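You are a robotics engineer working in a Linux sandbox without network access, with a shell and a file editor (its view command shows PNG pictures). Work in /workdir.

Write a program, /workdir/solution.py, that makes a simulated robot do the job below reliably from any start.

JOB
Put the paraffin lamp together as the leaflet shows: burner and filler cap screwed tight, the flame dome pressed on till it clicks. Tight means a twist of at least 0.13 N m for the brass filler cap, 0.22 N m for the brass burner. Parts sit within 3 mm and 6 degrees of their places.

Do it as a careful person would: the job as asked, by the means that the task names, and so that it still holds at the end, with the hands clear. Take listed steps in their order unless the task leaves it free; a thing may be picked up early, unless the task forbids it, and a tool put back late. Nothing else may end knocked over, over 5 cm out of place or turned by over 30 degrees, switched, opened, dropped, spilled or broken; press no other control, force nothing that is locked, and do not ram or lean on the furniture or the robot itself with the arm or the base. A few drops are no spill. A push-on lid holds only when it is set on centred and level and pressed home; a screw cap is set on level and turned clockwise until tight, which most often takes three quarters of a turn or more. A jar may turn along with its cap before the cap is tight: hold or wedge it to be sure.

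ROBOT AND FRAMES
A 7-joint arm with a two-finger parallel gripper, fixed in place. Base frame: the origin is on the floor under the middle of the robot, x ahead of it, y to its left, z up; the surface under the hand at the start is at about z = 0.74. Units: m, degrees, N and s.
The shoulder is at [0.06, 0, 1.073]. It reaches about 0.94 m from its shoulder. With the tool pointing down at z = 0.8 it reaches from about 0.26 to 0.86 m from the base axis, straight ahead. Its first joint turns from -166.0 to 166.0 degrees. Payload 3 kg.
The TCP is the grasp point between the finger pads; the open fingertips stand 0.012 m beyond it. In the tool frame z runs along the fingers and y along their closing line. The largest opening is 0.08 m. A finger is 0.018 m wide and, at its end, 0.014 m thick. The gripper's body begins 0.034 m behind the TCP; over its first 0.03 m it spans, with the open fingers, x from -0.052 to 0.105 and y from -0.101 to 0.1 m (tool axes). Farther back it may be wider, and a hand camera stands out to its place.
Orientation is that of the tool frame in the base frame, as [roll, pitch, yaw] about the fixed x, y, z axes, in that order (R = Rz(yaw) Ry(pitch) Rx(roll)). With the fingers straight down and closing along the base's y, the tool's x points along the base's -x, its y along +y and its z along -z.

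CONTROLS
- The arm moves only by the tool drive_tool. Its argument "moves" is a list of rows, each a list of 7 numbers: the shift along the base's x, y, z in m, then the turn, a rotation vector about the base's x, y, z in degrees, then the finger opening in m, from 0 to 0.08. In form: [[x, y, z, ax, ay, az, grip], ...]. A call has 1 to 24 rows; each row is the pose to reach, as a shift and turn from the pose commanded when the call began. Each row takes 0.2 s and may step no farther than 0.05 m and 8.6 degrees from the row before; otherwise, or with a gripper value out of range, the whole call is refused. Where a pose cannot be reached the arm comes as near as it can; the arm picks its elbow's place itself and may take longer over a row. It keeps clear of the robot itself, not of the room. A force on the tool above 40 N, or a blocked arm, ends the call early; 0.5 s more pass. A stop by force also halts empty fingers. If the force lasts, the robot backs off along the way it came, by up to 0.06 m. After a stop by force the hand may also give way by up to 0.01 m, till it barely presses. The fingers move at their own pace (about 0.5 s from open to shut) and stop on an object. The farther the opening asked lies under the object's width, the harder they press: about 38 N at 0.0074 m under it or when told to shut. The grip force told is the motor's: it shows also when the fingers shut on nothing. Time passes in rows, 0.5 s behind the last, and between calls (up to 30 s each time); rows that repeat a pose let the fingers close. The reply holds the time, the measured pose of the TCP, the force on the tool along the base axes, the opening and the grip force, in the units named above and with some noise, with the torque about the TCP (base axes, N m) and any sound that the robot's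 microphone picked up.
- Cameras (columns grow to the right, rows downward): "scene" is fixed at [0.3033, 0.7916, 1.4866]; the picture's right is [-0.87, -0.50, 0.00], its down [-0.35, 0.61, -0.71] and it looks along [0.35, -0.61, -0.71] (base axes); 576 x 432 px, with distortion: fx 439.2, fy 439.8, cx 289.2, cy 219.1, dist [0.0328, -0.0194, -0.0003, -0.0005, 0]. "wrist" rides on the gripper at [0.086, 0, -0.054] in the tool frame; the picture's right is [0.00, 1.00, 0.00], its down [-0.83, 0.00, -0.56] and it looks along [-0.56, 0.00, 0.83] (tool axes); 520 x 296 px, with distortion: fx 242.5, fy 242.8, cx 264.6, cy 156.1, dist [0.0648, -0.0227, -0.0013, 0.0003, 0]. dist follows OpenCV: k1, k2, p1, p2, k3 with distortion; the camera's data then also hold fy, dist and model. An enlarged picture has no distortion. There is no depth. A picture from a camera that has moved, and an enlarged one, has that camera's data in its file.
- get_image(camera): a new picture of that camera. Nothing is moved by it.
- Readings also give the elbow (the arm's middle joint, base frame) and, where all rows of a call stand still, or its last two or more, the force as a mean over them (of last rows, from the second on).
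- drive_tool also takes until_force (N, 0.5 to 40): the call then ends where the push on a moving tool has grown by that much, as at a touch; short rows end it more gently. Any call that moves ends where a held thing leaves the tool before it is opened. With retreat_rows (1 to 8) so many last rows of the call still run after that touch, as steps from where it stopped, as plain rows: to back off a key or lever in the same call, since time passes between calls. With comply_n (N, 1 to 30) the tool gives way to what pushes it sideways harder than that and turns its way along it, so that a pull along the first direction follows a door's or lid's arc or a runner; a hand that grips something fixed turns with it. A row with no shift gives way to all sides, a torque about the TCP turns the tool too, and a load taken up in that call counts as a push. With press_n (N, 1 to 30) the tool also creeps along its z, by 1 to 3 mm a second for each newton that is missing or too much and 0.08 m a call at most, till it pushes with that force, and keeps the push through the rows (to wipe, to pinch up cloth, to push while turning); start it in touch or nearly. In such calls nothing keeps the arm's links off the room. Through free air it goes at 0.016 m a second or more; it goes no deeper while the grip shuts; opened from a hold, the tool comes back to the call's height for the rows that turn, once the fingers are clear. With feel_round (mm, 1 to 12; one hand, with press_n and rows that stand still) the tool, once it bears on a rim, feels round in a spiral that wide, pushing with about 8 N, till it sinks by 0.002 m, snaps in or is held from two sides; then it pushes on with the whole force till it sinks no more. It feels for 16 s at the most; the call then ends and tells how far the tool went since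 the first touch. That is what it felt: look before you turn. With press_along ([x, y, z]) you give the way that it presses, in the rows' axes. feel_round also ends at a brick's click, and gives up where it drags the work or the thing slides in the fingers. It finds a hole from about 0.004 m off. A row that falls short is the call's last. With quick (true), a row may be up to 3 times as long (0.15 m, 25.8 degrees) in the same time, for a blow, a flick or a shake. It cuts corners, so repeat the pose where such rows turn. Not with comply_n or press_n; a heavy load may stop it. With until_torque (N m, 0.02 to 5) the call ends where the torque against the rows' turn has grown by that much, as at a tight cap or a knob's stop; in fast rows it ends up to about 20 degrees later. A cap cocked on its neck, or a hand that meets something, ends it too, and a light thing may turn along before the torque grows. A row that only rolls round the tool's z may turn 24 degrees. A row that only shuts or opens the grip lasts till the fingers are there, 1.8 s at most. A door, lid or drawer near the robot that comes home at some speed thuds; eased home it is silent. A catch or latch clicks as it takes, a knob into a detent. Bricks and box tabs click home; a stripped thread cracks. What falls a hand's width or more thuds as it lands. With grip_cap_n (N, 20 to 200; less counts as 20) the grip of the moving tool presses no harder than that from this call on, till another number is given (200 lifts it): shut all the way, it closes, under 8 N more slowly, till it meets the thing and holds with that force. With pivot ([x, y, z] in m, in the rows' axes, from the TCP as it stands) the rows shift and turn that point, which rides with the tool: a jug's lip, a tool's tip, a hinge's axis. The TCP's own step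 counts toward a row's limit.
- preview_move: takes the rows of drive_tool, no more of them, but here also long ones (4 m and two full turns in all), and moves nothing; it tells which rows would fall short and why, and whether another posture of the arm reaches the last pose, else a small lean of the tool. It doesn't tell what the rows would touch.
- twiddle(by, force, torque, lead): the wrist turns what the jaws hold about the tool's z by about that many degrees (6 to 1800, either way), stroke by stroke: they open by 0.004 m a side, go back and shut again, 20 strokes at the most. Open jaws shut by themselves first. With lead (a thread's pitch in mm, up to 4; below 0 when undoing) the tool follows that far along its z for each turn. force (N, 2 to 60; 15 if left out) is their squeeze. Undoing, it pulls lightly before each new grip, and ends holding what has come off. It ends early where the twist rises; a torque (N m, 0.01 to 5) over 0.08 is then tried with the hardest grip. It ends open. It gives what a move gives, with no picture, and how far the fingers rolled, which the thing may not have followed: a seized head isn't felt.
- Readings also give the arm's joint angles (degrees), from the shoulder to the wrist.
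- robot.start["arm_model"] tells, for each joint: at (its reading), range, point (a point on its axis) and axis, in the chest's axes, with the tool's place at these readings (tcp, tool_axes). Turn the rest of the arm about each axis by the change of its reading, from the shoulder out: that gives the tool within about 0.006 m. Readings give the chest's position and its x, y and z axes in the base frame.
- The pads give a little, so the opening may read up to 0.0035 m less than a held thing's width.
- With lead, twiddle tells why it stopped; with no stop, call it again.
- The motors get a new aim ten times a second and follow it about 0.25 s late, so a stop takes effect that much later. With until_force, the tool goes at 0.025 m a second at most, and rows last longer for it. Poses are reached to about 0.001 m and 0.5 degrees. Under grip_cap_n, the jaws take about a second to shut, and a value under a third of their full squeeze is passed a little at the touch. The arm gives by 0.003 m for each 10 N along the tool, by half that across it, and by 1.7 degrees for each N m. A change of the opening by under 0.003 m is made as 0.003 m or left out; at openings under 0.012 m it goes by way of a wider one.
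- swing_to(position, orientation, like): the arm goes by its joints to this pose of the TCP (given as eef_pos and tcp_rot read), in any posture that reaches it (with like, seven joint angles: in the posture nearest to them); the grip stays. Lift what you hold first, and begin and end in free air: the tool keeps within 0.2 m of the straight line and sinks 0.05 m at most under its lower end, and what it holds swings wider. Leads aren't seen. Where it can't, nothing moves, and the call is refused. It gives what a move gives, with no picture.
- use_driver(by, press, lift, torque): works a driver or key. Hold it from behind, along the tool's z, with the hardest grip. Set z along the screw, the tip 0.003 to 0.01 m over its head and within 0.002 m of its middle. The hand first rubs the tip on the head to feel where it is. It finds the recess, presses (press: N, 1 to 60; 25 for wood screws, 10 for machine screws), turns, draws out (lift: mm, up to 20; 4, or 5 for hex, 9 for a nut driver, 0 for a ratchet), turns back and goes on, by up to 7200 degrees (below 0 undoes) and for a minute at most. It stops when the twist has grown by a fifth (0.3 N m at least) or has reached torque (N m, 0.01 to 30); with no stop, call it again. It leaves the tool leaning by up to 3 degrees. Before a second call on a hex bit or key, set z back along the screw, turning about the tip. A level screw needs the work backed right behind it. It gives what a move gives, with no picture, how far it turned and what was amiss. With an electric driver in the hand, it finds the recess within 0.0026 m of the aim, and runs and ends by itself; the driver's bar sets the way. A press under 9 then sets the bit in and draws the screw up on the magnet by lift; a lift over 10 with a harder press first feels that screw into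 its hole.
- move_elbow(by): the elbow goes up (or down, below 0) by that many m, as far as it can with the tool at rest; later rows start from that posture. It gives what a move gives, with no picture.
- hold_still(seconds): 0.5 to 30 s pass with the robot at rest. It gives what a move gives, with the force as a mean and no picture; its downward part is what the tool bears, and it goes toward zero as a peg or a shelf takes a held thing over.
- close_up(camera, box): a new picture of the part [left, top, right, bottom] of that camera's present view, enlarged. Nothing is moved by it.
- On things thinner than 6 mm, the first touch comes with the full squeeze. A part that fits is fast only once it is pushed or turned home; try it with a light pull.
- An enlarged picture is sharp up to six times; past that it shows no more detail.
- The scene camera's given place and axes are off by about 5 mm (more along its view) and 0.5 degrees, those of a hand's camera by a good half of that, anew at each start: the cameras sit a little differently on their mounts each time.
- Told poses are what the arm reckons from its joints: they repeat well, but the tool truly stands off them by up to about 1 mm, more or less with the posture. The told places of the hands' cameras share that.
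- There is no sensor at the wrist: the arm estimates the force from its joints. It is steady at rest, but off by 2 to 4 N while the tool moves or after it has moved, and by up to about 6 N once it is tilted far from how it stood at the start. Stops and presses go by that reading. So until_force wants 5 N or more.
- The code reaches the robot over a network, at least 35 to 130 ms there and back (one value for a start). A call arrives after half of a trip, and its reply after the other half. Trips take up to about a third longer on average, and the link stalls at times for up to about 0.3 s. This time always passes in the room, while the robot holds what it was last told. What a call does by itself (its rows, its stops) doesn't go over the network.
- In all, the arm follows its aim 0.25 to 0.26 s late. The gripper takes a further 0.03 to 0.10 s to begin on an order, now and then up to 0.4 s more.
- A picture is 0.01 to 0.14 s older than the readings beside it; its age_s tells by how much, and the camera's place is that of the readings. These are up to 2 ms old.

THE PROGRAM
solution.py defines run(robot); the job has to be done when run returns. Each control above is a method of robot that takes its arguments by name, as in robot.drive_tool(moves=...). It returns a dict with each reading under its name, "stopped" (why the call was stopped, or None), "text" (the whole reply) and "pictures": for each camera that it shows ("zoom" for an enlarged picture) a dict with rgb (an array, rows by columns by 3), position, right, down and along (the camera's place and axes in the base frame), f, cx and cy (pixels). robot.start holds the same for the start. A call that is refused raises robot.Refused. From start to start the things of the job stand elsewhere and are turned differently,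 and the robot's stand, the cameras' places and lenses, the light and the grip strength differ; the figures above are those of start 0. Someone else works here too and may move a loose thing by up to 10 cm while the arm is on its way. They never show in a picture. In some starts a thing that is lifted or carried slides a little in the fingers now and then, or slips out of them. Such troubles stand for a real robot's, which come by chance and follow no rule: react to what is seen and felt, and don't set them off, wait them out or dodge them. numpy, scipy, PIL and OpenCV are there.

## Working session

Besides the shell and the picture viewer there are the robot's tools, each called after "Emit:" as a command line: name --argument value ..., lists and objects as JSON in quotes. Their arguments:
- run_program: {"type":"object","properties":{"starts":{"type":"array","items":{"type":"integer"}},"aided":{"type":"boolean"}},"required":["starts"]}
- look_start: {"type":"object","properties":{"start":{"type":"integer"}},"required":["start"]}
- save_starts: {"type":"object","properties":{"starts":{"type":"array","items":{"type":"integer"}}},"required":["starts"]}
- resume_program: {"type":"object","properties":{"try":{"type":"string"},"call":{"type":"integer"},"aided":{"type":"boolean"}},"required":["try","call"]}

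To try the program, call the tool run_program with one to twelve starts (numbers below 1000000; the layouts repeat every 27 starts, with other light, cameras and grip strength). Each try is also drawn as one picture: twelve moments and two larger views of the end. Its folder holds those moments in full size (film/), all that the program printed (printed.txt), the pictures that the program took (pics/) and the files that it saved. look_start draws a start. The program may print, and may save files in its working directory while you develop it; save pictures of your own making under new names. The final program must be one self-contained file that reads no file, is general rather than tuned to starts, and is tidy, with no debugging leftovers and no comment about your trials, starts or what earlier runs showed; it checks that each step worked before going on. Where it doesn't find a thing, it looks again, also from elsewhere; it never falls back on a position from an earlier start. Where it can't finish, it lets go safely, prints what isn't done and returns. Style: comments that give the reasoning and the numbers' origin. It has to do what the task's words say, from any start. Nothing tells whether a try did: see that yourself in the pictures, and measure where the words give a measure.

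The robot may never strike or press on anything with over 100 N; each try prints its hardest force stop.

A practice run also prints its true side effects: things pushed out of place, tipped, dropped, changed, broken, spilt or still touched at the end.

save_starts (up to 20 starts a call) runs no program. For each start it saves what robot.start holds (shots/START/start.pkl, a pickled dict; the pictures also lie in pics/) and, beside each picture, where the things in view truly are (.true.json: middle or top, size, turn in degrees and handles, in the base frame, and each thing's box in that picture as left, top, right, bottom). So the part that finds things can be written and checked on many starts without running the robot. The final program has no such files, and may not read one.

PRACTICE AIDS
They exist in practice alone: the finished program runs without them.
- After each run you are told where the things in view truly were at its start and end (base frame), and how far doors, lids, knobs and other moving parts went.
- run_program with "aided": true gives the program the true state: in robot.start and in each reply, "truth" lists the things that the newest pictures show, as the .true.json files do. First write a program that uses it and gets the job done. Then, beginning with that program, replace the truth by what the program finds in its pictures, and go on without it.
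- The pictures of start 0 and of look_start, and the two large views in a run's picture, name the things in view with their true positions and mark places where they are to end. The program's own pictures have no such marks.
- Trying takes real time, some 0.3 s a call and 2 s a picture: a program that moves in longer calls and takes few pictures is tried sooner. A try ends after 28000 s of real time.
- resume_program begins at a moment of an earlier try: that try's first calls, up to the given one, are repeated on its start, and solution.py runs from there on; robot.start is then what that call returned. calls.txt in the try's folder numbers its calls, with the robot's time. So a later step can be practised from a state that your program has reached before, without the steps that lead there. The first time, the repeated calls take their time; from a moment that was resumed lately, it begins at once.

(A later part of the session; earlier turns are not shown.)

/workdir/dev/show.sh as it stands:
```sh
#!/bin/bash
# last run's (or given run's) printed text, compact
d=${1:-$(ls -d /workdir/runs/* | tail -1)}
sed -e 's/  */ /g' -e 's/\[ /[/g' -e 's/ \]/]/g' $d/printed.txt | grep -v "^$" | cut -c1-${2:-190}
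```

```bash
cd /workdir; dev/show.sh | head -230
```

```text
#33/0 find tank 0.85 (array([577.1, 146.6, 740.5]), 0) T[576,150] y-31 t0 z740
#33/0 filler [623. 120.1 820.] [225. 26.9]
#34/0 find leaflet 0.88 (array([957.8, 325. , 877.3]), 58) 
#34/0 find shade 0.89 (array([572.1, -294.5, 738.9]), 0) T[572,-291] y-150 t0 z740
#34/0 find shade ring 0.82 (array([819.8, -39.2, 736.2]), 0) T[819,-36] y-170 t0 z740
#34/0 find glass chimney 0.67 (array([768. , 313.1, 739.2]), 0) T[768,318] y162 t0 z740
#34/0 find wick block 0.88 (array([581.2, 296.1, 739.1]), 0) T[580,300] y-90 t0 z740
#34/0 find chimney holder 0.84 (array([508.8, 501.1, 737.5]), 0) T[506,504] y43 t0 z740
#34/0 find cork washer 0.85 (array([548.1, -7. , 742.2]), 0) T[546,-6] y-119 t0 z754
#34/0 find washer board 0.88 (array([532.7, -31.5, 744.]), 0) T[533,-28] y-119 t0 z740
#34/0 find burner 0.85 (array([678. , 436.8, 739.]), 0) T[676,440] y-138 t0 z740
#34/0 find flame dome 0.81 (array([798.1, 160.4, 738.9]), 0) T[800,166] y50 t0 z740
#34/0 find wick tube 0.72 (array([741.8, 149.2, 740.]), 0) T[744,155] y153 t0 z740
#34/0 find filler cap 0.88 (array([664.6, -122. , 740.3]), 0) T[666,-118] y-85 t0 z740
#34/0 find red washer 0.94 (array([788.2, -197.5, 739.1]), 0) T[790,-194] y175 t0 z740
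#69/0 calibrated 0.95 [1.4 -0.6 0.7] [-2. 5. -0.8] [577.1 149.9 740.] [622.5 122.6 820.1] T[576,150] y-31 t0 z740
#69/0 find red washer 0.93 (array([791.1, -193.3, 738.3]), 0) T[790,-194] y175 t0 z740
#69/0 find filler cap 0.86 (array([666.1, -118.1, 740.7]), 0) T[666,-118] y-85 t0 z740
#69/0 find wick tube 0.71 (array([743.7, 154.8, 739.2]), 0) T[744,155] y153 t0 z740
#69/0 find cork washer 0.25 (array([503. , -53.5, 740.1]), 0) T[546,-6] y-119 t0 z754
#69/0 find burner 0.85 (array([675.9, 441.8, 738.]), 0) T[676,440] y-138 t0 z740
#69/0 find shade ring 0.83 (array([821.1, -34.4, 737.7]), 0) T[819,-36] y-170 t0 z740
#69/0 find chimney holder 0.84 (array([506.4, 505.1, 736.9]), 0) T[506,504] y43 t0 z740
#69/0 find flame dome 0.82 (array([800.8, 167. , 738.6]), 0) T[800,166] y50 t0 z740
#69/0 find glass chimney 0.68 (array([768.1, 318.2, 739.1]), 0) T[768,318] y162 t0 z740
#69/0 find shade 0.90 (array([573.8, -291.4, 738.2]), 0) T[572,-291] y-150 t0 z740
#69/0 find wick block 0.89 (array([580. , 300. , 739.7]), 0) T[580,300] y-90 t0 z740
#69/0 find washer board 0.88 (array([533.4, -28.2, 745.2]), 0) T[533,-28] y-119 t0 z740
== red washer call 69 t=68.0
#76/2 study red washer 0.94 [790.8 -194.3 739.8] moved [-0.3 -1. 1.5] tilt 0.2 T[790,-194] y175 t0 z740
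#76/2 grasp red washer [790.8 -194.3 752.2 -44.9 -0. 0.]
#79/3 measure red washer [790.6 -194.4 739.8] moved [-0.2 -0.1 -0.] share 0.97 T[790,-194] y175 t0 z740
#82/3 touch True [0.3 -0.2 0.6 0.1 -0. 0.1]
#85/4 measure red washer [791. -194.7 739.8] moved [0.4 -0.3 0.] share 1.00 T[790,-194] y175 t0 z740
#86/4 gripped 26.200000000000003 0.9 [-0.2 0.1 0.8 0.1 -0.1 -0.3]
#88/5 measure red washer [791.3 -195.2 739.8] moved [0.4 -0.5 -0.] share 0.88 T[790,-194] y175 t0 z740
#88/5 in hand [-1.2 -0.2 13.1] seen [-0.7 -0. 0.5] [-0.1 -0.3 0.]
#91/6 held red washer [0. -0. 0.1] [0.2 -0.1 0.] share 0.98 was 0.95 o 26.2 [791.4 -195.2] 770.0 T[790,-194] y175 t0 z770
#94/7 held red washer [0.4 -0. -0.2] [0.3 0.2 -0.] share 0.95 was 0.84 o 26.2 [622.1 123.] 859.0 T[621,122] y-88 t0 z859
#95/8 measure filler neck [622.7 122.6 820.1] moved [0.2 0. 0.] share 0.91 
#98/9 held red washer [0.3 -0. -0.1] [0.2 0.1 -0.] share 0.97 was 0.82 o 26.2 [622.6 122.4] 838.1 T[621,122] y-88 t0 z838
#98/9 SLID
#101/10 held red washer [0. -0. -0.] [0.1 0. -0.] share 0.98 was 0.98 o 26.2 [622.4 122.3] 838.3 T[621,122] y-88 t0 z838
#101/10 over [-0.2 -0.3 0.2 -0.2 0.1 0.1] T[621,122] y-88 t0 z838 
#102/10 down [-0.3 0.5 -0.3 -0.3 0. 0.1] [1.1, 0.7, 1.9] T[622,123] y-83 t17 z823
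#111/12 study red washer 0.97 [622.8 122.7 827.7] moved [0.1 0.1 7.6] tilt 17.1 T[622,123] y-83 t17 z823
#111/12 grasp red washer [620.6 120.1 841.8 50.3 0. 0.]
#114/13 measure red washer [623.1 123.2 827.7] moved [0.3 0.5 0.] share 0.97 T[622,123] y-83 t17 z823
#119/14 measure red washer [623.4 123.6 827.7] moved [0.3 0.4 0.] share 0.56 T[622,123] y-83 t17 z823
#120/14 gripped 26.0 0.5 [-0.1 0.8 -0.4 -0.1 -0.2 -0.1]
#122/14 in hand [-3. -0.2 12.9] seen [0. -0. -0.] [0.1 0. 0.]
#125/15 held red washer [4.2 -0. -1.2] [0. 6.2 0.1] share 0.20 was 0.12 o 26.0 [622.5 121.8] 859.2 T[622,122] y-84 t17 z825
Looking again: the red washer is no longer seen in the fingers.
#127/16 held red washer [2.2 -0.1 0.2] [0.1 4.7 0.1] share 0.20 was 0.13 o 26.0 [622.5 121.8] 859.2 T[622,122] y-84 t17 z825
#167/16 find tank 0.84 (array([576.1, 149.9, 740.2]), 0) T[576,150] y-31 t0 z740
#167/16 filler [622. 123.4 820.] [208.4 30.4]
#168/16 find leaflet 0.92 (array([954.5, 326.2, 879.9]), 58) 
#168/16 find shade 0.89 (array([573.4, -291.4, 738.8]), 0) T[572,-291] y-150 t0 z740
#168/16 find shade ring 0.82 (array([821.5, -35.2, 737.6]), 0) T[819,-36] y-170 t0 z740
#168/16 find glass chimney 0.62 (array([768.4, 318.2, 739.2]), 0) T[768,318] y162 t0 z740
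#168/16 find wick block 0.89 (array([580.3, 300. , 739.3]), 0) T[580,300] y-90 t0 z740
#168/16 find chimney holder 0.81 (array([506.7, 505.2, 736.1]), 0) T[506,504] y43 t0 z740
#168/16 find cork washer 0.32 (array([502.8, -57.3, 739.9]), 0) T[546,-6] y-119 t0 z754
#168/16 find washer board 0.88 (array([533. , -28.5, 745.7]), 0) T[533,-28] y-119 t0 z740
#168/16 find burner 0.85 (array([676.5, 440.9, 737.4]), 0) T[676,440] y-138 t0 z740
#168/16 find flame dome 0.82 (array([800.3, 165.9, 738.9]), 0) T[800,166] y50 t0 z740
#168/16 find wick tube 0.73 (array([744.7, 154.9, 738.2]), 0) T[744,155] y153 t0 z740
#168/16 find filler cap 0.83 (array([666.2, -117.2, 741.]), 0) T[666,-118] y-85 t0 z740
#168/16 find red washer 0.90 (array([623.2, 123. , 827.]), 17) T[622,122] y-84 t17 z825
#216/16 find cork washer 0.30 (array([523.9, -65.3, 740.3]), 0) T[546,-6] y-119 t0 z754
#260/16 find cork washer 0.88 (array([549.7, 29.7, 765.7]), 91) T[546,-6] y-119 t0 z754
#266/28 study red washer 0.95 [622.5 122.5 828.8] moved [-0.7 -0.5 1.8] tilt 16.6 T[622,122] y-84 t17 z825
#266/28 grasp red washer [622.3 119.2 842.9 86.2 0. 0.]
#269/29 measure red washer [622.8 122.7 828.8] moved [0.2 0.2 0.] share 0.97 T[622,122] y-84 t17 z825
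#274/30 measure red washer [622.6 123.1 828.8] moved [-0.1 0.4 0.] share 0.99 T[622,122] y-84 t17 z825
#275/30 gripped 26.4 3.0 [-0.4 0.2 0.4 -0. 0.1 0.2]
#277/30 in hand [-3.9 -0.3 14.3] seen [0. 0. -0.] [-0. 0. -0.]
 #278 drive_tool t=261.0 p=[0.6226, 0.1198, 0.8611] F=[0.8, -0.4, -3.4] o=0.0256 g=0.1 | stopped in row 3: the held thing left the tool; the commanded pose is now the measured one
Looking again: the red washer could not be lifted (stopped in row 3: the held thing left the tool; the commanded pose is now the measured one).
#280/31 held red washer [5.5 -0.2 12.7] [0. 1.9 0.] share 0.50 was 0.32 o 25.6 [623.1 123.1] 846.8 T[622,122] y-80 t18 z824
#280/31 SLID
#281/31 set down red washer [400.7 256.2 765.7 76.2 0.6 14.5]
#318/31 find tank 0.83 (array([576.1, 150.2, 739.8]), 0) T[576,150] y-31 t0 z740
#318/31 filler [622. 123.7 820.] [206.3 31.2]
#319/31 find leaflet 0.92 (array([953. , 326.9, 881.2]), 58) 
#319/31 find shade 0.90 (array([573.4, -291.4, 738.9]), 0) T[572,-291] y-150 t0 z740
#319/31 find shade ring 0.83 (array([821. , -34.5, 737.4]), 0) T[819,-36] y-170 t0 z740
#319/31 find glass chimney 0.67 (array([768.1, 318.4, 739.1]), 0) T[768,318] y162 t0 z740
#319/31 find wick block 0.90 (array([580.2, 300.6, 739.]), 0) T[580,300] y-90 t0 z740
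#319/31 find chimney holder 0.82 (array([506.4, 505.5, 736.3]), 0) T[506,504] y43 t0 z740
#319/31 find cork washer 0.79 (array([556.6, 26.2, 774.5]), 91) T[546,-6] y-119 t0 z754
#319/31 find washer board 0.88 (array([533.1, -28.4, 745.5]), 0) T[533,-28] y-119 t0 z740
#319/31 find burner 0.86 (array([676.9, 441.4, 736.9]), 0) T[676,440] y-138 t0 z740
#319/31 find flame dome 0.82 (array([800.7, 166.8, 738.5]), 0) T[800,166] y50 t0 z740
#319/31 find wick tube 0.72 (array([744.9, 155.1, 737.7]), 0) T[744,155] y153 t0 z740
#319/31 find filler cap 0.85 (array([665.3, -116.4, 741.1]), 0) T[666,-118] y-85 t0 z740
#319/31 find red washer 0.87 (array([621.9, 123.3, 827.7]), 19) T[622,122] y-80 t18 z824
#325/43 study red washer 0.95 [622.5 122.9 828.5] moved [0.6 -0.4 0.8] tilt 18.0 T[622,122] y-80 t18 z824
#325/43 grasp red washer [623.9 119.5 842.7 113.7 0. 0.]
#328/44 measure red washer [622.4 122.8 828.5] moved [-0.1 -0.1 0.] share 0.96 T[622,122] y-80 t18 z824
#333/45 measure red washer [622.3 123. 828.5] moved [-0.1 0.2 0.] share 0.98 T[622,122] y-80 t18 z824
#334/45 gripped 26.200000000000003 0.7 [-0.4 0.2 0.2 -0.2 0.3 0.3]
#336/45 in hand [-4.6 -0.3 14.2] seen [0. 0. -0.] [-0. 0. -0.]
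#339/46 held red washer [0.3 0. 0.7] [-1.6 1.5 -0.5] share 0.83 was 0.33 o 26.0 [622.2 123.] 858.8 T[622,122] y-82 t16 z853
#339/46 SLID
#339/46 set down red washer [398.3 248.1 755.4 106.2 -0.7 16.2]
#350/58 study red washer 0.93 [398.8 247.6 739.6] moved [0.5 -1. 0.1] tilt 0.3 T[398,248] y-89 t0 z740
#350/58 grasp red washer [398.8 247.6 752. 6.1 0. 0.]
#352/59 measure red washer [398.3 247.2 739.6] moved [-0.5 -0.3 -0.] share 0.97 T[398,248] y-89 t0 z740
#355/59 touch True [0.4 -0.1 0.7 0.1 0.1 0.]
#358/60 measure red washer [399. 247.6 739.6] moved [0.7 0.3 -0.] share 0.98 T[398,248] y-89 t0 z740
#359/60 gripped 25.8 0.3 [0.2 0.2 0.7 0.1 0.2 0.]
#361/61 measure red washer [398.3 246.9 739.6] moved [-0.7 -0.7 -0.] share 0.67 T[397,247] y-94 t0 z740
#361/61 in hand [-0.1 -0.4 13.] seen [-1.5 0.2 1.1] [-0. -0.6 -0.]
#364/62 held red washer [-0.1 0. 0.1] [0.1 -0.1 0.] share 0.98 was 0.97 o 25.8 [398. 246.7] 770.3 T[397,247] y-94 t0 z771
#367/63 held red washer [0.1 0. -0.1] [0. 0.1 0.] share 0.88 was 0.88 o 25.8 [621.5 124.] 858.8 T[620,123] y-47 t0 z859
#368/64 measure filler neck [622.8 122.5 820.] moved [0.8 -1.1 0.] share 0.91 
#371/65 held red washer [0.1 0. -0.1] [0. 0. 0.] share 0.92 was 0.88 o 25.8 [623. 123.] 837.6 T[622,122] y-47 t0 z838
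#371/65 over [0.1 0.4 -0.3 -0. -0.2 0.] T[622,122] y-47 t0 z838 
#372/65 down [0.4 -0. -0.2 -0.1 0.1 -0.2] [0.0, 0.7, 3.5] T[622,122] y-47 t0 z820
#380/77 study red washer 0.86 [622.8 121.7 819.9] moved [0. -0.8 -0.1] tilt 0.4 T[622,122] y-47 t0 z820
== filler cap call 380 t=392.9
#386/79 study filler cap 0.83 [667.3 -118.5 739.9] moved [2. -2. -1.2] tilt 2.2 T[666,-118] y-85 t0 z740
#386/79 grasp filler cap [667.3 -118.5 754.9 59. 0. 0.]
#389/80 measure filler cap [667.1 -118.6 739.9] moved [-0.2 -0.2 0.] share 0.81 T[666,-118] y-85 t0 z740
#394/81 measure filler cap [667.2 -119.3 739.9] moved [0.1 -0.7 -0.] share 0.62 T[666,-118] y-85 t0 z740
#395/81 gripped 24.299999999999997 22.7 [-0.3 -0.3 -0.3 0.1 0. 0.2]
#397/82 measure filler cap [667.8 -119. 739.9] moved [0.6 0.3 -0.] share 0.85 T[667,-119] y-85 t0 z740
#397/82 in hand [-1.1 -0.2 14.8] seen [-0.5 0. 0.3] [0.1 -0.5 0.]
#400/83 held filler cap [0. -0. -0.] [0. 0. 0.] share 0.93 was 0.92 o 24.3 [667.5 -118.] 769.6 T[667,-119] y-85 t0 z770
#403/84 held filler cap [-0.1 0. 0.2] [-0.1 0.1 -0.] share 0.97 was 0.87 o 24.3 [622.6 122.9] 858.5 T[622,122] y-81 t0 z859
#405/85 measure filler neck [622.5 122.5 820.] moved [-0.3 -0.1 0.] share 0.99 
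#408/86 held filler cap [-0.2 0.1 0.2] [-0.2 0.1 -0.] share 0.93 was 0.88 o 24.3 [622.8 122.7] 837.6 T[622,122] y-81 t0 z838
#408/86 over [0.3 0.2 -0.3 0. 0.2 -0.1] T[622,122] y-81 t0 z838 
#409/86 down [-0. 0.4 4.5 0. -0.1 0.2] [0.7, 0.9, 2.6] T[622,123] y-79 t0 z828
#418/88 study filler cap 0.69 [622.8 121.8 827.6] moved [0.3 -0.7 -0.8] tilt 0.8 T[622,123] y-79 t0 z828
#418/88 sweep 212.2791893965836 -97.72081060341638
#423/89 measure filler cap [622.2 122. 827.6] moved [-0.5 0.2 0.] share 0.67 T[622,123] y-79 t0 z828
#427/90 left 4.12 [0.1 -0.1] share 0.72 T[622,123] y-79 t0 z828 T[576,150] y-31 t0 z740
#432/90 stroke 310 [-0.3 0.7 -1.4] [-3.4, 2.3, 4.2] 18.3 T[622,123] y-28 t0 z827 T[576,150] y-31 t0 z740
#435/91 left 2.79 [0.1 0.] share 0.77 T[622,123] y-28 t0 z827 T[576,150] y-31 t0 z740
#440/91 stroke 310 [-0. 0.5 -1.3] [0.3, 0.8, 4.5] 19.9 T[622,122] y22 t0 z826 T[577,150] y-31 t0 z740
#443/92 left 1.59 [0.2 -0.1] share 0.60 T[622,122] y22 t0 z826 T[577,150] y-31 t0 z740
#448/92 stroke 310 [-0.1 0.5 -2.5] [-1.3, -1.4, 5.2] 19.7 T[622,122] y72 t0 z825 T[577,150] y-31 t0 z740
#451/93 left 0.25 [0. 0.] share 0.67 T[622,122] y72 t0 z825 T[577,150] y-31 t0 z740
== down filler cap call 451 t=481.9
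#452/93 sweep 212.24095021566183 -97.75904978433816
#458/93 stroke 60 [0.6 -0. -2.] [-3.0, -1.1, 8.5] 38.4 T[622,122] y15 t0 z824 T[577,150] y-31 t0 z740
 #461 twiddle t=500.6 p=[0.6227, 0.1218, 0.837] F=[0.1, 0.5, -1.0] o=0.038 g=0.1 | fingers rolled: 15.0 / strokes: 1
#463/94 left -0.36 [0.2 0.1] share 0.74 T[622,122] y0 t0 z824 T[577,150] y-31 t0 z740
#469/94 stroke 60 [-0.6 0.5 -0.] [-4.0, 0.0, 11.2] 38.1 T[622,122] y-60 t0 z824 T[577,150] y-31 t0 z740
 #472 twiddle t=516.2 p=[0.6212, 0.122, 0.8374] F=[1.1, 0.3, -0.9] o=0.0384 g=0.1 | fingers rolled: 15.0 / strokes: 1
#474/95 left -0.56 [0.1 0.1] share 0.62 T[622,122] y-75 t0 z824 T[577,150] y-31 t0 z740
#480/95 stroke 60 [1.8 -0.7 -2.1] [-1.4, -2.8, 11.9] 38.1 T[622,122] y-98 t0 z824 T[577,150] y-31 t0 z740
 #483 twiddle t=537.3 p=[0.6228, 0.1216, 0.8367] F=[1.2, -0.4, -2.1] o=0.0382 g=0.0 | fingers rolled: 0.0 / strokes: 2 / stopped: the twist at the wrist rose to the torque asked for
#485/96 left -0.61 [0.1 -0.] share 0.75 T[622,122] y-98 t0 z824 T[577,150] y-31 t0 z740
== wick tube call 488 t=541.5
#494/98 study wick tube 0.77 [745.3 154.9 739.4] moved [0.4 -0.2 1.7] tilt 0.2 T[744,155] y153 t0 z740
#494/98 grasp wick tube [745.3 154.9 797.4 -17.3 -0. 0.]
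#497/99 measure wick tube [745.2 154.8 739.4] moved [-0.1 -0. 0.] share 0.87 T[744,155] y153 t0 z740
#502/100 measure wick tube [745.5 154.5 739.4] moved [0.3 -0.3 0.] share 0.92 T[744,155] y153 t0 z740
#503/100 gripped 11.799999999999999 31.2 [0.6 0.1 -0. 0.2 -0.1 0.]
#504/101 measure wick tube [745.7 154.4 739.4] moved [0.1 -0.1 0.] share 0.77 T[744,155] y153 t0 z740
#504/101 in hand [-0.1 -0.2 58.1] seen [0.2 -0.2 -0.7] [0.3 -0.7 0.]
#507/102 held wick tube [-0.6 0. -0.9] [-0. -1.7 -0.] share 0.86 was 0.74 o 11.8 [745. 154.2] 769.8 T[744,155] y153 t0 z770
#510/103 held wick tube [-0.2 0.1 -1.3] [-0.1 -1.9 -0.] share 0.85 was 0.69 o 11.8 [575.5 150.1] 859.4 T[575,150] y-135 t0 z860
#510/103 SLID
#512/104 measure tank [577.7 149.4 740.] moved [1.6 -0.8 -0.] share 0.95 T[577,150] y-31 t0 z740
#515/105 held wick tube [0. 0. 0.1] [-0. 0.1 -0.] share 0.85 was 0.83 o 11.8 [578. 149.3] 838.1 T[577,150] y-135 t2 z837
#518/106 held wick tube [0.2 0.2 0.4] [-0.2 0.6 -0.] share 0.66 was 0.62 o 11.8 [577.9 149.9] 809.6 T[578,150] y-135 t2 z809
#518/106 over [0.3 0.4 -0.3 -0.2 0.2 -0.1] T[578,150] y-135 t2 z809 T[577,150] y-31 t0 z740
#519/106 down [0.2 0.6 1. -0.2 0.1 -0.2] [-1.2, -0.9, 3.6] T[577,150] y-135 t2 z794
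#527/118 study wick tube 0.52 [578.2 133.4 794.6] moved [0.6 -16. 0.6] tilt 13.1 T[577,150] y-135 t0 z794
#527/118 grasp wick tube [578.3 146.3 852.9 89.8 0. 0.]
#530/119 measure wick tube [578.2 133.8 794.6] moved [-0. 0.4 -0.] share 0.53 T[577,150] y-135 t0 z794
#535/120 measure wick tube [578.3 134. 794.6] moved [0.1 0.3 -0.] share 0.56 T[577,150] y-135 t0 z794
#536/120 gripped 12.0 30.7 [-0.3 0.4 -0.6 0.1 0. 0.]
#538/120 in hand [18.6 0.9 56.] seen [-0.2 -0. 0.1] [0. -0.1 -0.]
#541/121 held wick tube [-31.1 -0.1 6.3] [0.2 -25. 0.4] share 0.73 was 0.43 o 12.0 [577.7 141.] 826.8 T[578,150] y-137 t1 z824
#541/121 SLID
#541/121 set down wick tube [397.5 240.6 803.3 76.1 -0.8 4.8]
#553/123 study wick tube 0.79 [398.6 237.7 739.2] moved [-0.9 -9.8 -0.] tilt 0.2 T[398,238] y-151 t0 z740
#553/123 grasp wick tube [398.6 237.7 797.2 5.1 0. 0.]
#556/124 measure wick tube [398.5 237.6 739.2] moved [-0.1 -0. 0.] share 0.89 T[398,238] y-151 t0 z740
#561/125 measure wick tube [398.6 237.6 739.2] moved [0.1 -0. 0.] share 0.89 T[398,238] y-151 t0 z740
#562/125 gripped 12.0 30.8 [-0.2 -0. 0.2 -0.2 -0.1 0.]
#564/126 measure wick tube [398.5 237.3 739.2] moved [-0.1 -0.3 0.] share 0.76 T[398,238] y-150 t0 z740
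#564/126 in hand [-0.5 -0.1 58.3] seen [0.2 -0.1 -0.8] [0.1 -0.8 0.]
#567/127 held wick tube [-0.3 -0.1 -1.2] [0. -1.9 0.] share 0.83 was 0.73 o 12.0 [398.7 237.2] 769.0 T[397,237] y-150 t0 z770
#571/128 held wick tube [-0.2 -0. -1.3] [0. -1.8 0.] share 0.87 was 0.72 o 12.0 [577.3 149.4] 859.3 T[577,149] y-99 t0 z860
#571/128 SLID
#572/129 measure tank [577.7 149.5 740.] moved [0.1 0.1 -0.] share 0.95 T[577,150] y-31 t0 z740
#575/130 held wick tube [0.1 0. 0.] [-0. 0.1 -0.] share 0.86 was 0.88 o 12.0 [577.7 149.2] 837.8 T[577,149] y-99 t2 z837
#578/131 held wick tube [0. 0.1 1.2] [-0. 1.5 -0.] share 0.72 was 0.66 o 12.0 [577.7 150.] 809.8 T[577,150] y-99 t2 z809
#578/131 over [-0.1 0.5 -0.1 -0.2 -0.2 -0.1] T[577,150] y-99 t2 z809 T[577,150] y-31 t0 z740
#579/131 down [-0.1 -0.1 0.9 -0.1 -0.2 -0.2] [-0.5, 0.5, 5.5] T[577,150] y-99 t1 z794
#587/143 study wick tube 0.54 [561.9 153.8 795.2] moved [-15.8 4.4 1.3] tilt 13.1 T[577,150] y-99 t0 z794
#587/143 grasp wick tube [574.3 150.4 853.6 -15.5 -0. 0.]
#590/144 measure wick tube [562.7 153.6 795.2] moved [0.8 -0.3 -0.] share 0.46 T[577,150] y-99 t0 z794
#595/145 measure wick tube [562.4 153.4 795.2] moved [-0.3 -0.2 -0.] share 0.66 T[577,150] y-99 t0 z794
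#596/145 gripped 12.0 30.5 [0.4 0.1 0.1 0.1 0.2 0.]
#598/145 in hand [19.3 -2.6 56.5] seen [-0.2 0. 0.1] [-0. -0.2 0.]
#601/146 held wick tube [-22.7 0.8 2.3] [-0.5 -21.1 -0.7] share 0.63 was 0.44 o 12.0 [568. 150.4] 827.4 T[577,149] y-99 t0 z824
#601/146 SLID
#601/146 set down wick tube [397.4 247.9 799. -13.9 1.8 1.4]
#613/148 study wick tube 0.75 [400.4 248.8 738.8] moved [0.2 1.8 -1.8] tilt 0.2 T[399,249] y-97 t0 z740
#613/148 grasp wick tube [400.4 248.8 796.8 106.2 0. 0.]
#616/149 measure wick tube [399.7 249.1 738.8] moved [-0.7 0.3 0.] share 0.79 T[399,249] y-97 t0 z740
#621/150 measure wick tube [400. 249.4 738.8] moved [0.3 0.3 0.] share 0.86 T[399,249] y-97 t0 z740
#622/150 gripped 12.0 29.8 [-0.1 -0. -0. 0. -0. -0.1]
#624/151 measure wick tube [400. 249.4 738.8] moved [0. -0. 0.] share 0.76 T[399,249] y-97 t0 z740
#624/151 in hand [-1.3 -0. 57.8] seen [0.6 0. -0.9] [-0.1 -0.5 0.]
#627/152 held wick tube [-0.3 0.1 -1.5] [-0.3 -2.3 0.] share 0.85 was 0.67 o 12.0 [399. 250.] 768.5 T[399,248] y-97 t0 z770
#627/152 SLID
#630/153 held wick tube [0.4 -0.1 -0.4] [0.1 -0. 0.] share 0.90 was 0.83 o 12.0 [577.6 149.3] 858.2 T[577,150] y-137 t2 z858
#631/154 measure tank [577.9 149.7 740.] moved [0.2 0.2 -0.] share 0.96 T[577,150] y-31 t0 z740
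#634/155 held wick tube [0.5 -0.2 -0.3] [0.1 0. 0.] share 0.89 was 0.79 o 12.0 [577.6 149.6] 838.3 T[577,150] y-137 t2 z837
#637/156 held wick tube [0.6 -0.3 0.1] [0.3 0.8 0.] share 0.68 was 0.66 o 12.0 [577.9 150.1] 810.0 T[577,150] y-137 t2 z809
#637/156 over [-0.1 0.4 0.1 -0.1 -0.1 0.] T[577,150] y-137 t2 z809 T[577,150] y-31 t0 z740
#638/156 down [-0.2 0.5 1. -0.1 -0.1 0.] [0.0, 0.7, 0.4] T[577,150] y-137 t2 z794
#647/168 study wick tube 0.47 [583.1 187.4 803.9] moved [5.1 37.7 10.] tilt 31.9 T[577,150] y-137 t0 z794
Looking again: the wick tube is not where it was.
#683/168 find tank 0.72 (array([577.1, 150. , 739.7]), 0) T[577,150] y-31 t0 z740
#683/168 filler [623. 123.5 820.] [223.6 36.]
#684/168 find leaflet 0.93 (array([952.4, 327.2, 881.8]), 58) 
#684/168 find shade 0.89 (array([573.7, -291.2, 738.6]), 0) T[572,-291] y-150 t0 z740
#684/168 find shade ring 0.83 (array([820.6, -35.1, 738.3]), 0) T[819,-36] y-170 t0 z740
#684/168 find glass chimney 0.66 (array([768. , 318.4, 739.1]), 0) T[768,318] y162 t0 z740
#684/168 find wick block 0.89 (array([580.1, 300.1, 739.6]), 0) T[580,300] y-90 t0 z740
#684/168 find chimney holder 0.83 (array([506.6, 505.6, 736.5]), 0) T[506,504] y43 t0 z740
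```

```bash
cd /workdir && dev/show.sh | tail -n +231 | grep -v " find " | head -120; grep -n "" runs/020_start0/calls.txt | sed -n 1,12p; ls runs/020_start0 runs/020_start0/ov | head -30
```

```text
#690/180 study wick tube 0.43 [562.8 14.8 722.9] moved [25.4 15.7 -16.6] tilt 38.0 T[577,150] y-137 t0 z794
Looking again: the wick tube is not where it was.
#728/180 filler [622.9 123.4 820.] [222.3 34.9]
#735/192 study wick tube 0.42 [537.6 -30.3 792.5] moved [-23.8 -22.3 51.4] tilt 144.1 T[577,150] y-137 t0 z794
Looking again: the wick tube is not where it was.
#769/192 filler [621.3 121. 820.] [222.3 40.8]
#776/204 study wick tube 0.41 [572.1 -21.6 726.3] moved [10.5 -13.6 -14.5] tilt 42.9 T[577,150] y-137 t0 z794
Looking again: the wick tube is not where it was.
#811/204 filler [623. 123.6 820.] [221. 37.6]
#818/216 study wick tube 0.37 [565.8 -11.4 709.6] moved [4.2 -3.3 -31.1] tilt 29.0 T[577,150] y-137 t0 z794
Looking again: the wick tube is not where it was.
#854/216 filler [621.5 121.2 820.] [221.5 37.2]
Stopped: it went wrong too often. Not done: wick tube, cork washer, burner, shade ring, chimney holder, flame dome, glass chimney, shade.
real 1576 s, cpu 615 s {'drive_tool': (228, 495), 'close_up': (574, 276), 'drive_tool/until_force': (47, 107), 'move_elbow': (1, 1), 'drive_tool/press_n': (6, 48), 'twiddle': (3, 34)}
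1:1 2.6 s drive_tool
2:2 2.7 s close_up
3:3 2.7 s close_up
4:4 2.8 s close_up
5:5 2.8 s close_up
6:6 2.9 s close_up
7:7 2.9 s close_up
8:8 3.0 s close_up
9:9 3.0 s close_up
10:10 3.1 s close_up
11:11 3.1 s close_up
12:12 5.4 s drive_tool
runs/020_start0:
calls.txt
ck_down_filler_cap.pkl
ck_filler_cap.pkl
ck_red_washer.pkl
ck_wick_tube.pkl
film
film.png
ov
pics
printed.txt
rec.pkl
solution.py

runs/020_start0/ov:
001.jpg
002.jpg
003.jpg
004.jpg
005.jpg
006.jpg
007.jpg
008.jpg
009.jpg
010.jpg
011.jpg
012.jpg
013.jpg
014.jpg
015.jpg
```

View /workdir/runs/020_start0/film.png

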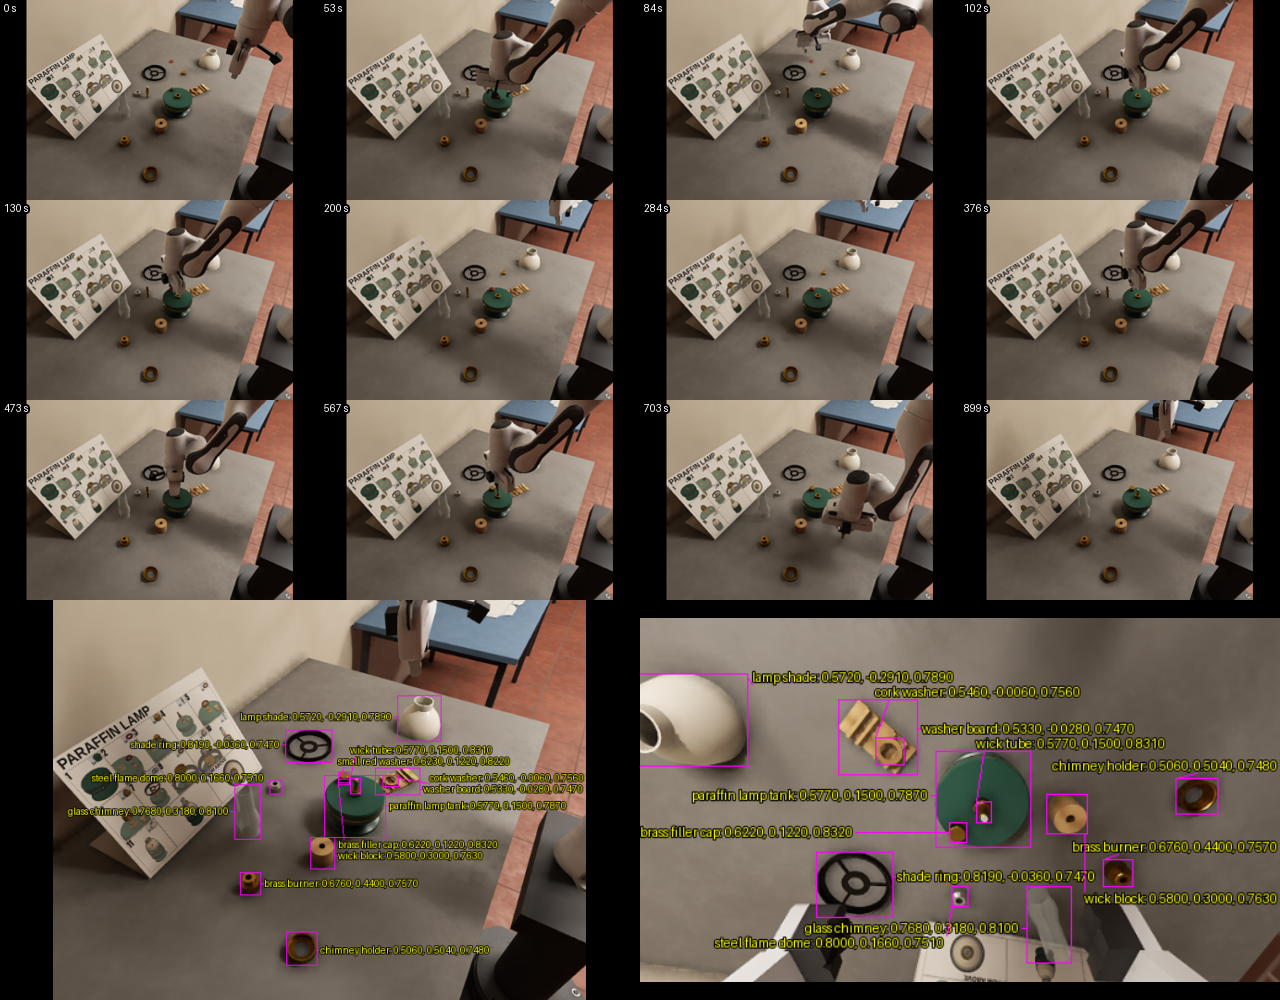

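```bash
cd /workdir && cat dev/mont.py; python dev/mont.py 2>/dev/null; python - <<'E'
import cv2,numpy as np
ids=[97,98,100,101,102,107,108,117,118]
ims=[cv2.resize(cv2.imread('runs/020_start0/ov/%03d.jpg'%i),(520,296)) for i in ids]
cv2.imwrite('dev/m1.png',np.vstack([np.hstack(ims[i:i+3]) for i in range(0,9,3)]))
print(cv2.imread('runs/020_start0/ov/100.jpg').shape)
E
```

```text
import sys, numpy as np
from PIL import Image, ImageDraw
def mont(files, cols, out, scale=1.0, labels=None):
    ims=[Image.open(f).convert('RGB') if isinstance(f,str) else Image.fromarray(f) for f in files]
    ims=[i.resize((int(i.width*scale),int(i.height*scale)),Image.LANCZOS) for i in ims]
    w=max(i.width for i in ims);h=max(i.height for i in ims)
    rows=(len(ims)+cols-1)//cols
    M=Image.new('RGB',(w*cols,h*rows))
    for k,i in enumerate(ims):
        M.paste(i,((k%cols)*w,(k//cols)*h))
        lab = labels[k] if labels else (files[k] if isinstance(files[k],str) else str(k))
        ImageDraw.Draw(M).text(((k%cols)*w+3,(k//cols)*h+3),str(lab)[-40:],fill=(255,255,0))
    M.save(out)
if __name__=='__main__':
    mont(sys.argv[4:],int(sys.argv[2]),sys.argv[1],float(sys.argv[3]))
(295, 520, 3)
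```

```bash
cd /workdir && python - <<'E'
import pickle
L=pickle.load(open('runs/020_start0/rec.pkl','rb'))
for i in list(range(428,486)):
    n,kw,r=L[i]
    if n=='close_up': continue
    print(i,n,{k:v for k,v in kw.items() if k!='moves'},len(kw.get('moves',[])),r['time'],r['eef_pos'],r['tcp_rot'][2],r['force'],r['moment'],r['opening'],r['gripper_force'])
print(L[457][2]['text'])
print(L[457][2]['truth'][0])
print(L[457][2]['pictures'].keys())
E
ls runs/020_start0/pics | head; ls runs/020_start0/pics | wc -l; du -sh runs; df -h . | tail -1
```

```text
428 drive_tool {} 1 446.4 [0.6223, 0.1223, 0.8429] 32.2 [0.8, 0.0, 0.7] [-0.15, 0.17, -0.1] 0.0333 0.1
429 drive_tool {} 3 447.6 [0.6223, 0.1223, 0.8429] 32.2 [0.7, 0.1, 0.7] [-0.17, 0.16, -0.09] 0.0333 0.0
430 drive_tool {} 2 448.7 [0.6222, 0.1225, 0.8429] 32.2 [-0.5, 1.8, 0.7] [-0.17, 0.22, -0.14] 0.0243 18.9
431 drive_tool {'press_n': 5, 'press_along': [0, 0, -1]} 19 453.7 [0.6219, 0.1227, 0.8417] 82.3 [-3.4, 2.3, 4.2] [-0.09, 0.06, -0.28] 0.0241 18.3
432 drive_tool {} 1 454.5 [0.6219, 0.1227, 0.8417] 82.2 [-1.8, 2.7, -0.3] [-0.09, 0.02, -0.29] 0.0241 18.9
433 drive_tool {} 2 455.6 [0.6225, 0.1221, 0.8418] 82.2 [-0.2, 0.9, -0.4] [-0.09, -0.03, -0.3] 0.0333 0.1
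436 drive_tool {} 16 459.5 [0.6228, 0.122, 0.8418] 32.7 [0.1, -0.9, -1.0] [0.28, 0.05, -0.21] 0.0333 0.0
437 drive_tool {} 3 460.6 [0.6228, 0.1221, 0.8418] 32.3 [0.8, -0.5, -1.0] [0.25, 0.08, -0.18] 0.0333 0.1
438 drive_tool {} 2 461.8 [0.6222, 0.1224, 0.8418] 32.4 [2.1, 0.0, -1.1] [0.15, 0.18, -0.22] 0.0243 19.6
439 drive_tool {'press_n': 5, 'press_along': [0, 0, -1]} 19 466.8 [0.6222, 0.1225, 0.8405] 82.3 [0.3, 0.8, 4.5] [-0.07, 0.13, -0.01] 0.0243 19.9
440 drive_tool {} 1 467.5 [0.6222, 0.1225, 0.8405] 82.3 [1.2, 0.6, 2.7] [-0.06, 0.11, 0.02] 0.0243 19.8
441 drive_tool {} 2 468.7 [0.6222, 0.1223, 0.8393] 82.3 [1.3, 0.9, 0.2] [-0.11, 0.15, 0.05] 0.0334 0.1
444 drive_tool {} 16 472.5 [0.6224, 0.1219, 0.8398] 32.5 [0.6, 0.1, -1.0] [0.09, -0.03, -0.1] 0.0334 0.0
445 drive_tool {} 3 473.7 [0.6225, 0.1219, 0.8394] 32.0 [0.3, 0.1, -0.9] [-0.02, -0.18, -0.05] 0.0334 0.0
446 drive_tool {} 2 475.0 [0.6224, 0.1221, 0.8394] 32.1 [0.2, 0.4, -1.2] [-0.1, -0.21, -0.03] 0.0243 19.2
447 drive_tool {'press_n': 5, 'press_along': [0, 0, -1]} 19 480.0 [0.6221, 0.1225, 0.8381] 82.3 [-1.3, -1.4, 5.2] [0.07, 0.18, -0.3] 0.0243 19.7
448 drive_tool {} 1 480.8 [0.6221, 0.1225, 0.8381] 82.4 [0.0, -0.7, 1.0] [0.1, 0.09, -0.31] 0.0243 19.5
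449 drive_tool {} 2 481.9 [0.6223, 0.1225, 0.8372] 82.3 [0.6, -1.0, -0.9] [0.13, -0.01, -0.38] 0.0333 0.1
452 drive_tool {} 2 483.0 [0.6223, 0.1225, 0.8372] 82.3 [0.5, -1.0, -0.9] [0.13, -0.02, -0.36] 0.0333 0.0
453 drive_tool {} 3 484.2 [0.6223, 0.1224, 0.8382] 82.4 [0.7, -0.7, -1.8] [0.01, -0.03, -0.3] 0.0333 0.1
454 drive_tool {} 16 487.9 [0.6224, 0.1217, 0.8382] 32.3 [0.4, 0.7, -1.1] [0.0, 0.0, -0.14] 0.0333 0.0
455 drive_tool {} 3 489.1 [0.6223, 0.122, 0.8382] 31.9 [0.4, 1.1, -1.1] [-0.07, 0.13, -0.14] 0.0333 0.1
456 drive_tool {} 2 490.3 [0.6223, 0.122, 0.8382] 32.3 [0.5, 1.0, -1.4] [0.01, 0.07, -0.25] 0.0239 37.5
457 drive_tool {'press_n': 12, 'press_along': [0, 0, -1]} 7 492.3 [0.6228, 0.122, 0.8372] -27.7 [-3.0, -1.1, 8.5] [-0.07, 0.12, -0.16] 0.0239 38.4
458 drive_tool {} 1 493.1 [0.6228, 0.122, 0.8372] -27.7 [-1.3, -0.3, 2.5] [-0.06, 0.04, -0.14] 0.0239 38.7
459 drive_tool {} 2 494.6 [0.6228, 0.122, 0.8372] -27.6 [0.7, -0.3, -1.1] [-0.02, 0.04, -0.13] 0.0329 0.1
460 drive_tool {} 3 495.8 [0.6228, 0.1219, 0.8371] -27.6 [1.5, 0.1, -0.9] [-0.04, 0.11, 0.0] 0.0329 0.3
461 twiddle {'by': 15, 'force': 30, 'torque': 0.16, 'lead': 1.5} 0 500.6 [0.6227, 0.1218, 0.837] -43.0 [0.1, 0.5, -1.0] [-0.01, 0.01, -0.14] 0.038 0.1
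464 drive_tool {} 3 501.9 [0.6213, 0.1222, 0.8389] -43.0 [1.5, 0.3, -1.1] [-0.02, 0.26, -0.31] 0.038 0.0
465 drive_tool {} 4 503.2 [0.6217, 0.1219, 0.8389] 32.8 [0.8, 0.4, -1.4] [-0.18, 0.06, -0.21] 0.038 0.1
466 drive_tool {} 3 504.4 [0.6216, 0.1219, 0.8387] 32.3 [0.9, 0.6, -0.9] [-0.12, 0.13, -0.22] 0.038 0.1
467 drive_tool {} 2 505.6 [0.6216, 0.1219, 0.8387] 32.3 [0.8, 0.5, -1.0] [-0.11, 0.12, -0.21] 0.0241 38.5
468 drive_tool {'press_n': 12, 'press_along': [0, 0, -1]} 7 507.5 [0.6217, 0.1225, 0.8385] -27.4 [-4.0, 0.0, 11.2] [0.05, -0.03, 0.0] 0.0241 38.1
469 drive_tool {} 1 508.2 [0.6216, 0.1225, 0.8386] -27.4 [-0.7, 0.6, 2.1] [0.05, -0.11, 0.01] 0.0241 38.1
470 drive_tool {} 2 509.8 [0.6217, 0.1225, 0.8386] -27.4 [0.8, 0.9, -1.6] [0.06, -0.13, 0.03] 0.0331 0.0
471 drive_tool {} 3 511.1 [0.6217, 0.1223, 0.8364] -27.4 [1.6, -0.2, -0.6] [0.18, -0.01, 0.01] 0.0331 0.1
472 twiddle {'by': 15, 'force': 30, 'torque': 0.16, 'lead': 1.5} 0 516.2 [0.6212, 0.122, 0.8374] -42.6 [1.1, 0.3, -0.9] [-0.23, 0.1, -0.25] 0.0384 0.1
475 drive_tool {} 3 517.5 [0.6224, 0.1218, 0.8386] -42.6 [-0.1, -0.2, -0.2] [0.01, 0.05, -0.22] 0.0384 0.0
476 drive_tool {} 4 518.9 [0.6226, 0.1217, 0.8382] 32.4 [0.6, 0.0, -1.8] [-0.19, 0.04, -0.05] 0.0384 0.0
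477 drive_tool {} 3 520.0 [0.6226, 0.1217, 0.8382] 32.3 [0.4, -0.3, -1.6] [-0.15, 0.0, 0.01] 0.0384 0.0
478 drive_tool {} 2 521.1 [0.6224, 0.122, 0.8382] 32.3 [0.0, 0.9, -2.2] [-0.17, 0.0, 0.03] 0.0238 37.9
479 drive_tool {'press_n': 12, 'press_along': [0, 0, -1]} 7 523.1 [0.624, 0.1213, 0.8364] -27.0 [-1.4, -2.8, 11.9] [-0.22, 0.05, 0.08] 0.0239 38.1
480 drive_tool {} 1 523.9 [0.624, 0.1213, 0.8363] -27.2 [2.1, -0.3, 2.7] [-0.24, -0.04, -0.05] 0.0238 37.8
481 drive_tool {} 2 524.8 [0.623, 0.1217, 0.8343] -27.7 [1.3, 0.6, -1.1] [-0.01, 0.08, -0.17] 0.0329 0.0
482 drive_tool {} 3 525.9 [0.623, 0.1218, 0.8362] -27.7 [0.4, 0.1, -2.1] [0.02, 0.01, -0.18] 0.0329 0.0
483 twiddle {'by': 15, 'force': 30, 'torque': 0.16, 'lead': 1.5} 0 537.3 [0.6228, 0.1216, 0.8367] -28.4 [1.2, -0.4, -2.1] [0.15, 0.22, -0.07] 0.0382 0.0
time: 492.3
eef_pos: [0.6228, 0.122, 0.8372]
tcp_rot: [-179.9, 0.0, -27.7]
force: [-3.0, -1.1, 8.5]
moment: [-0.07, 0.12, -0.16]
opening: 0.0239
gripper_force: 38.4
joint angles: [-11.2, 27.9, 23.0, 121.1, -18.8, 34.3, -127.3]
elbow: [0.2771, -0.01, 1.317]
joints allow a turn about the tool's z of: [300.0, -110.0]
chest position: [-0.0004, -0.0, 1.0732]
chest axes: [[1.0, 0.0, 0.0003], [0.0, 1.0, 0.0], [-0.0003, 0.0, 1.0]]
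{'name': 'paraffin lamp tank', 'centre': [0.577, 0.15, 0.787], 'size': [0.141, 0.141, 0.094], 'yaw': -31.0, 'tilt': 0, 'foot_top_z': [0.74, 0.834]}
dict_keys([])
000_scene.json
000_scene.png
000_wrist.json
000_wrist.png
002_zoom.json
002_zoom.png
003_zoom.json
003_zoom.png
004_zoom.json
004_zoom.png
1152
751M	runs
/dev/vda        252G  2.7G   79G   4% /
```

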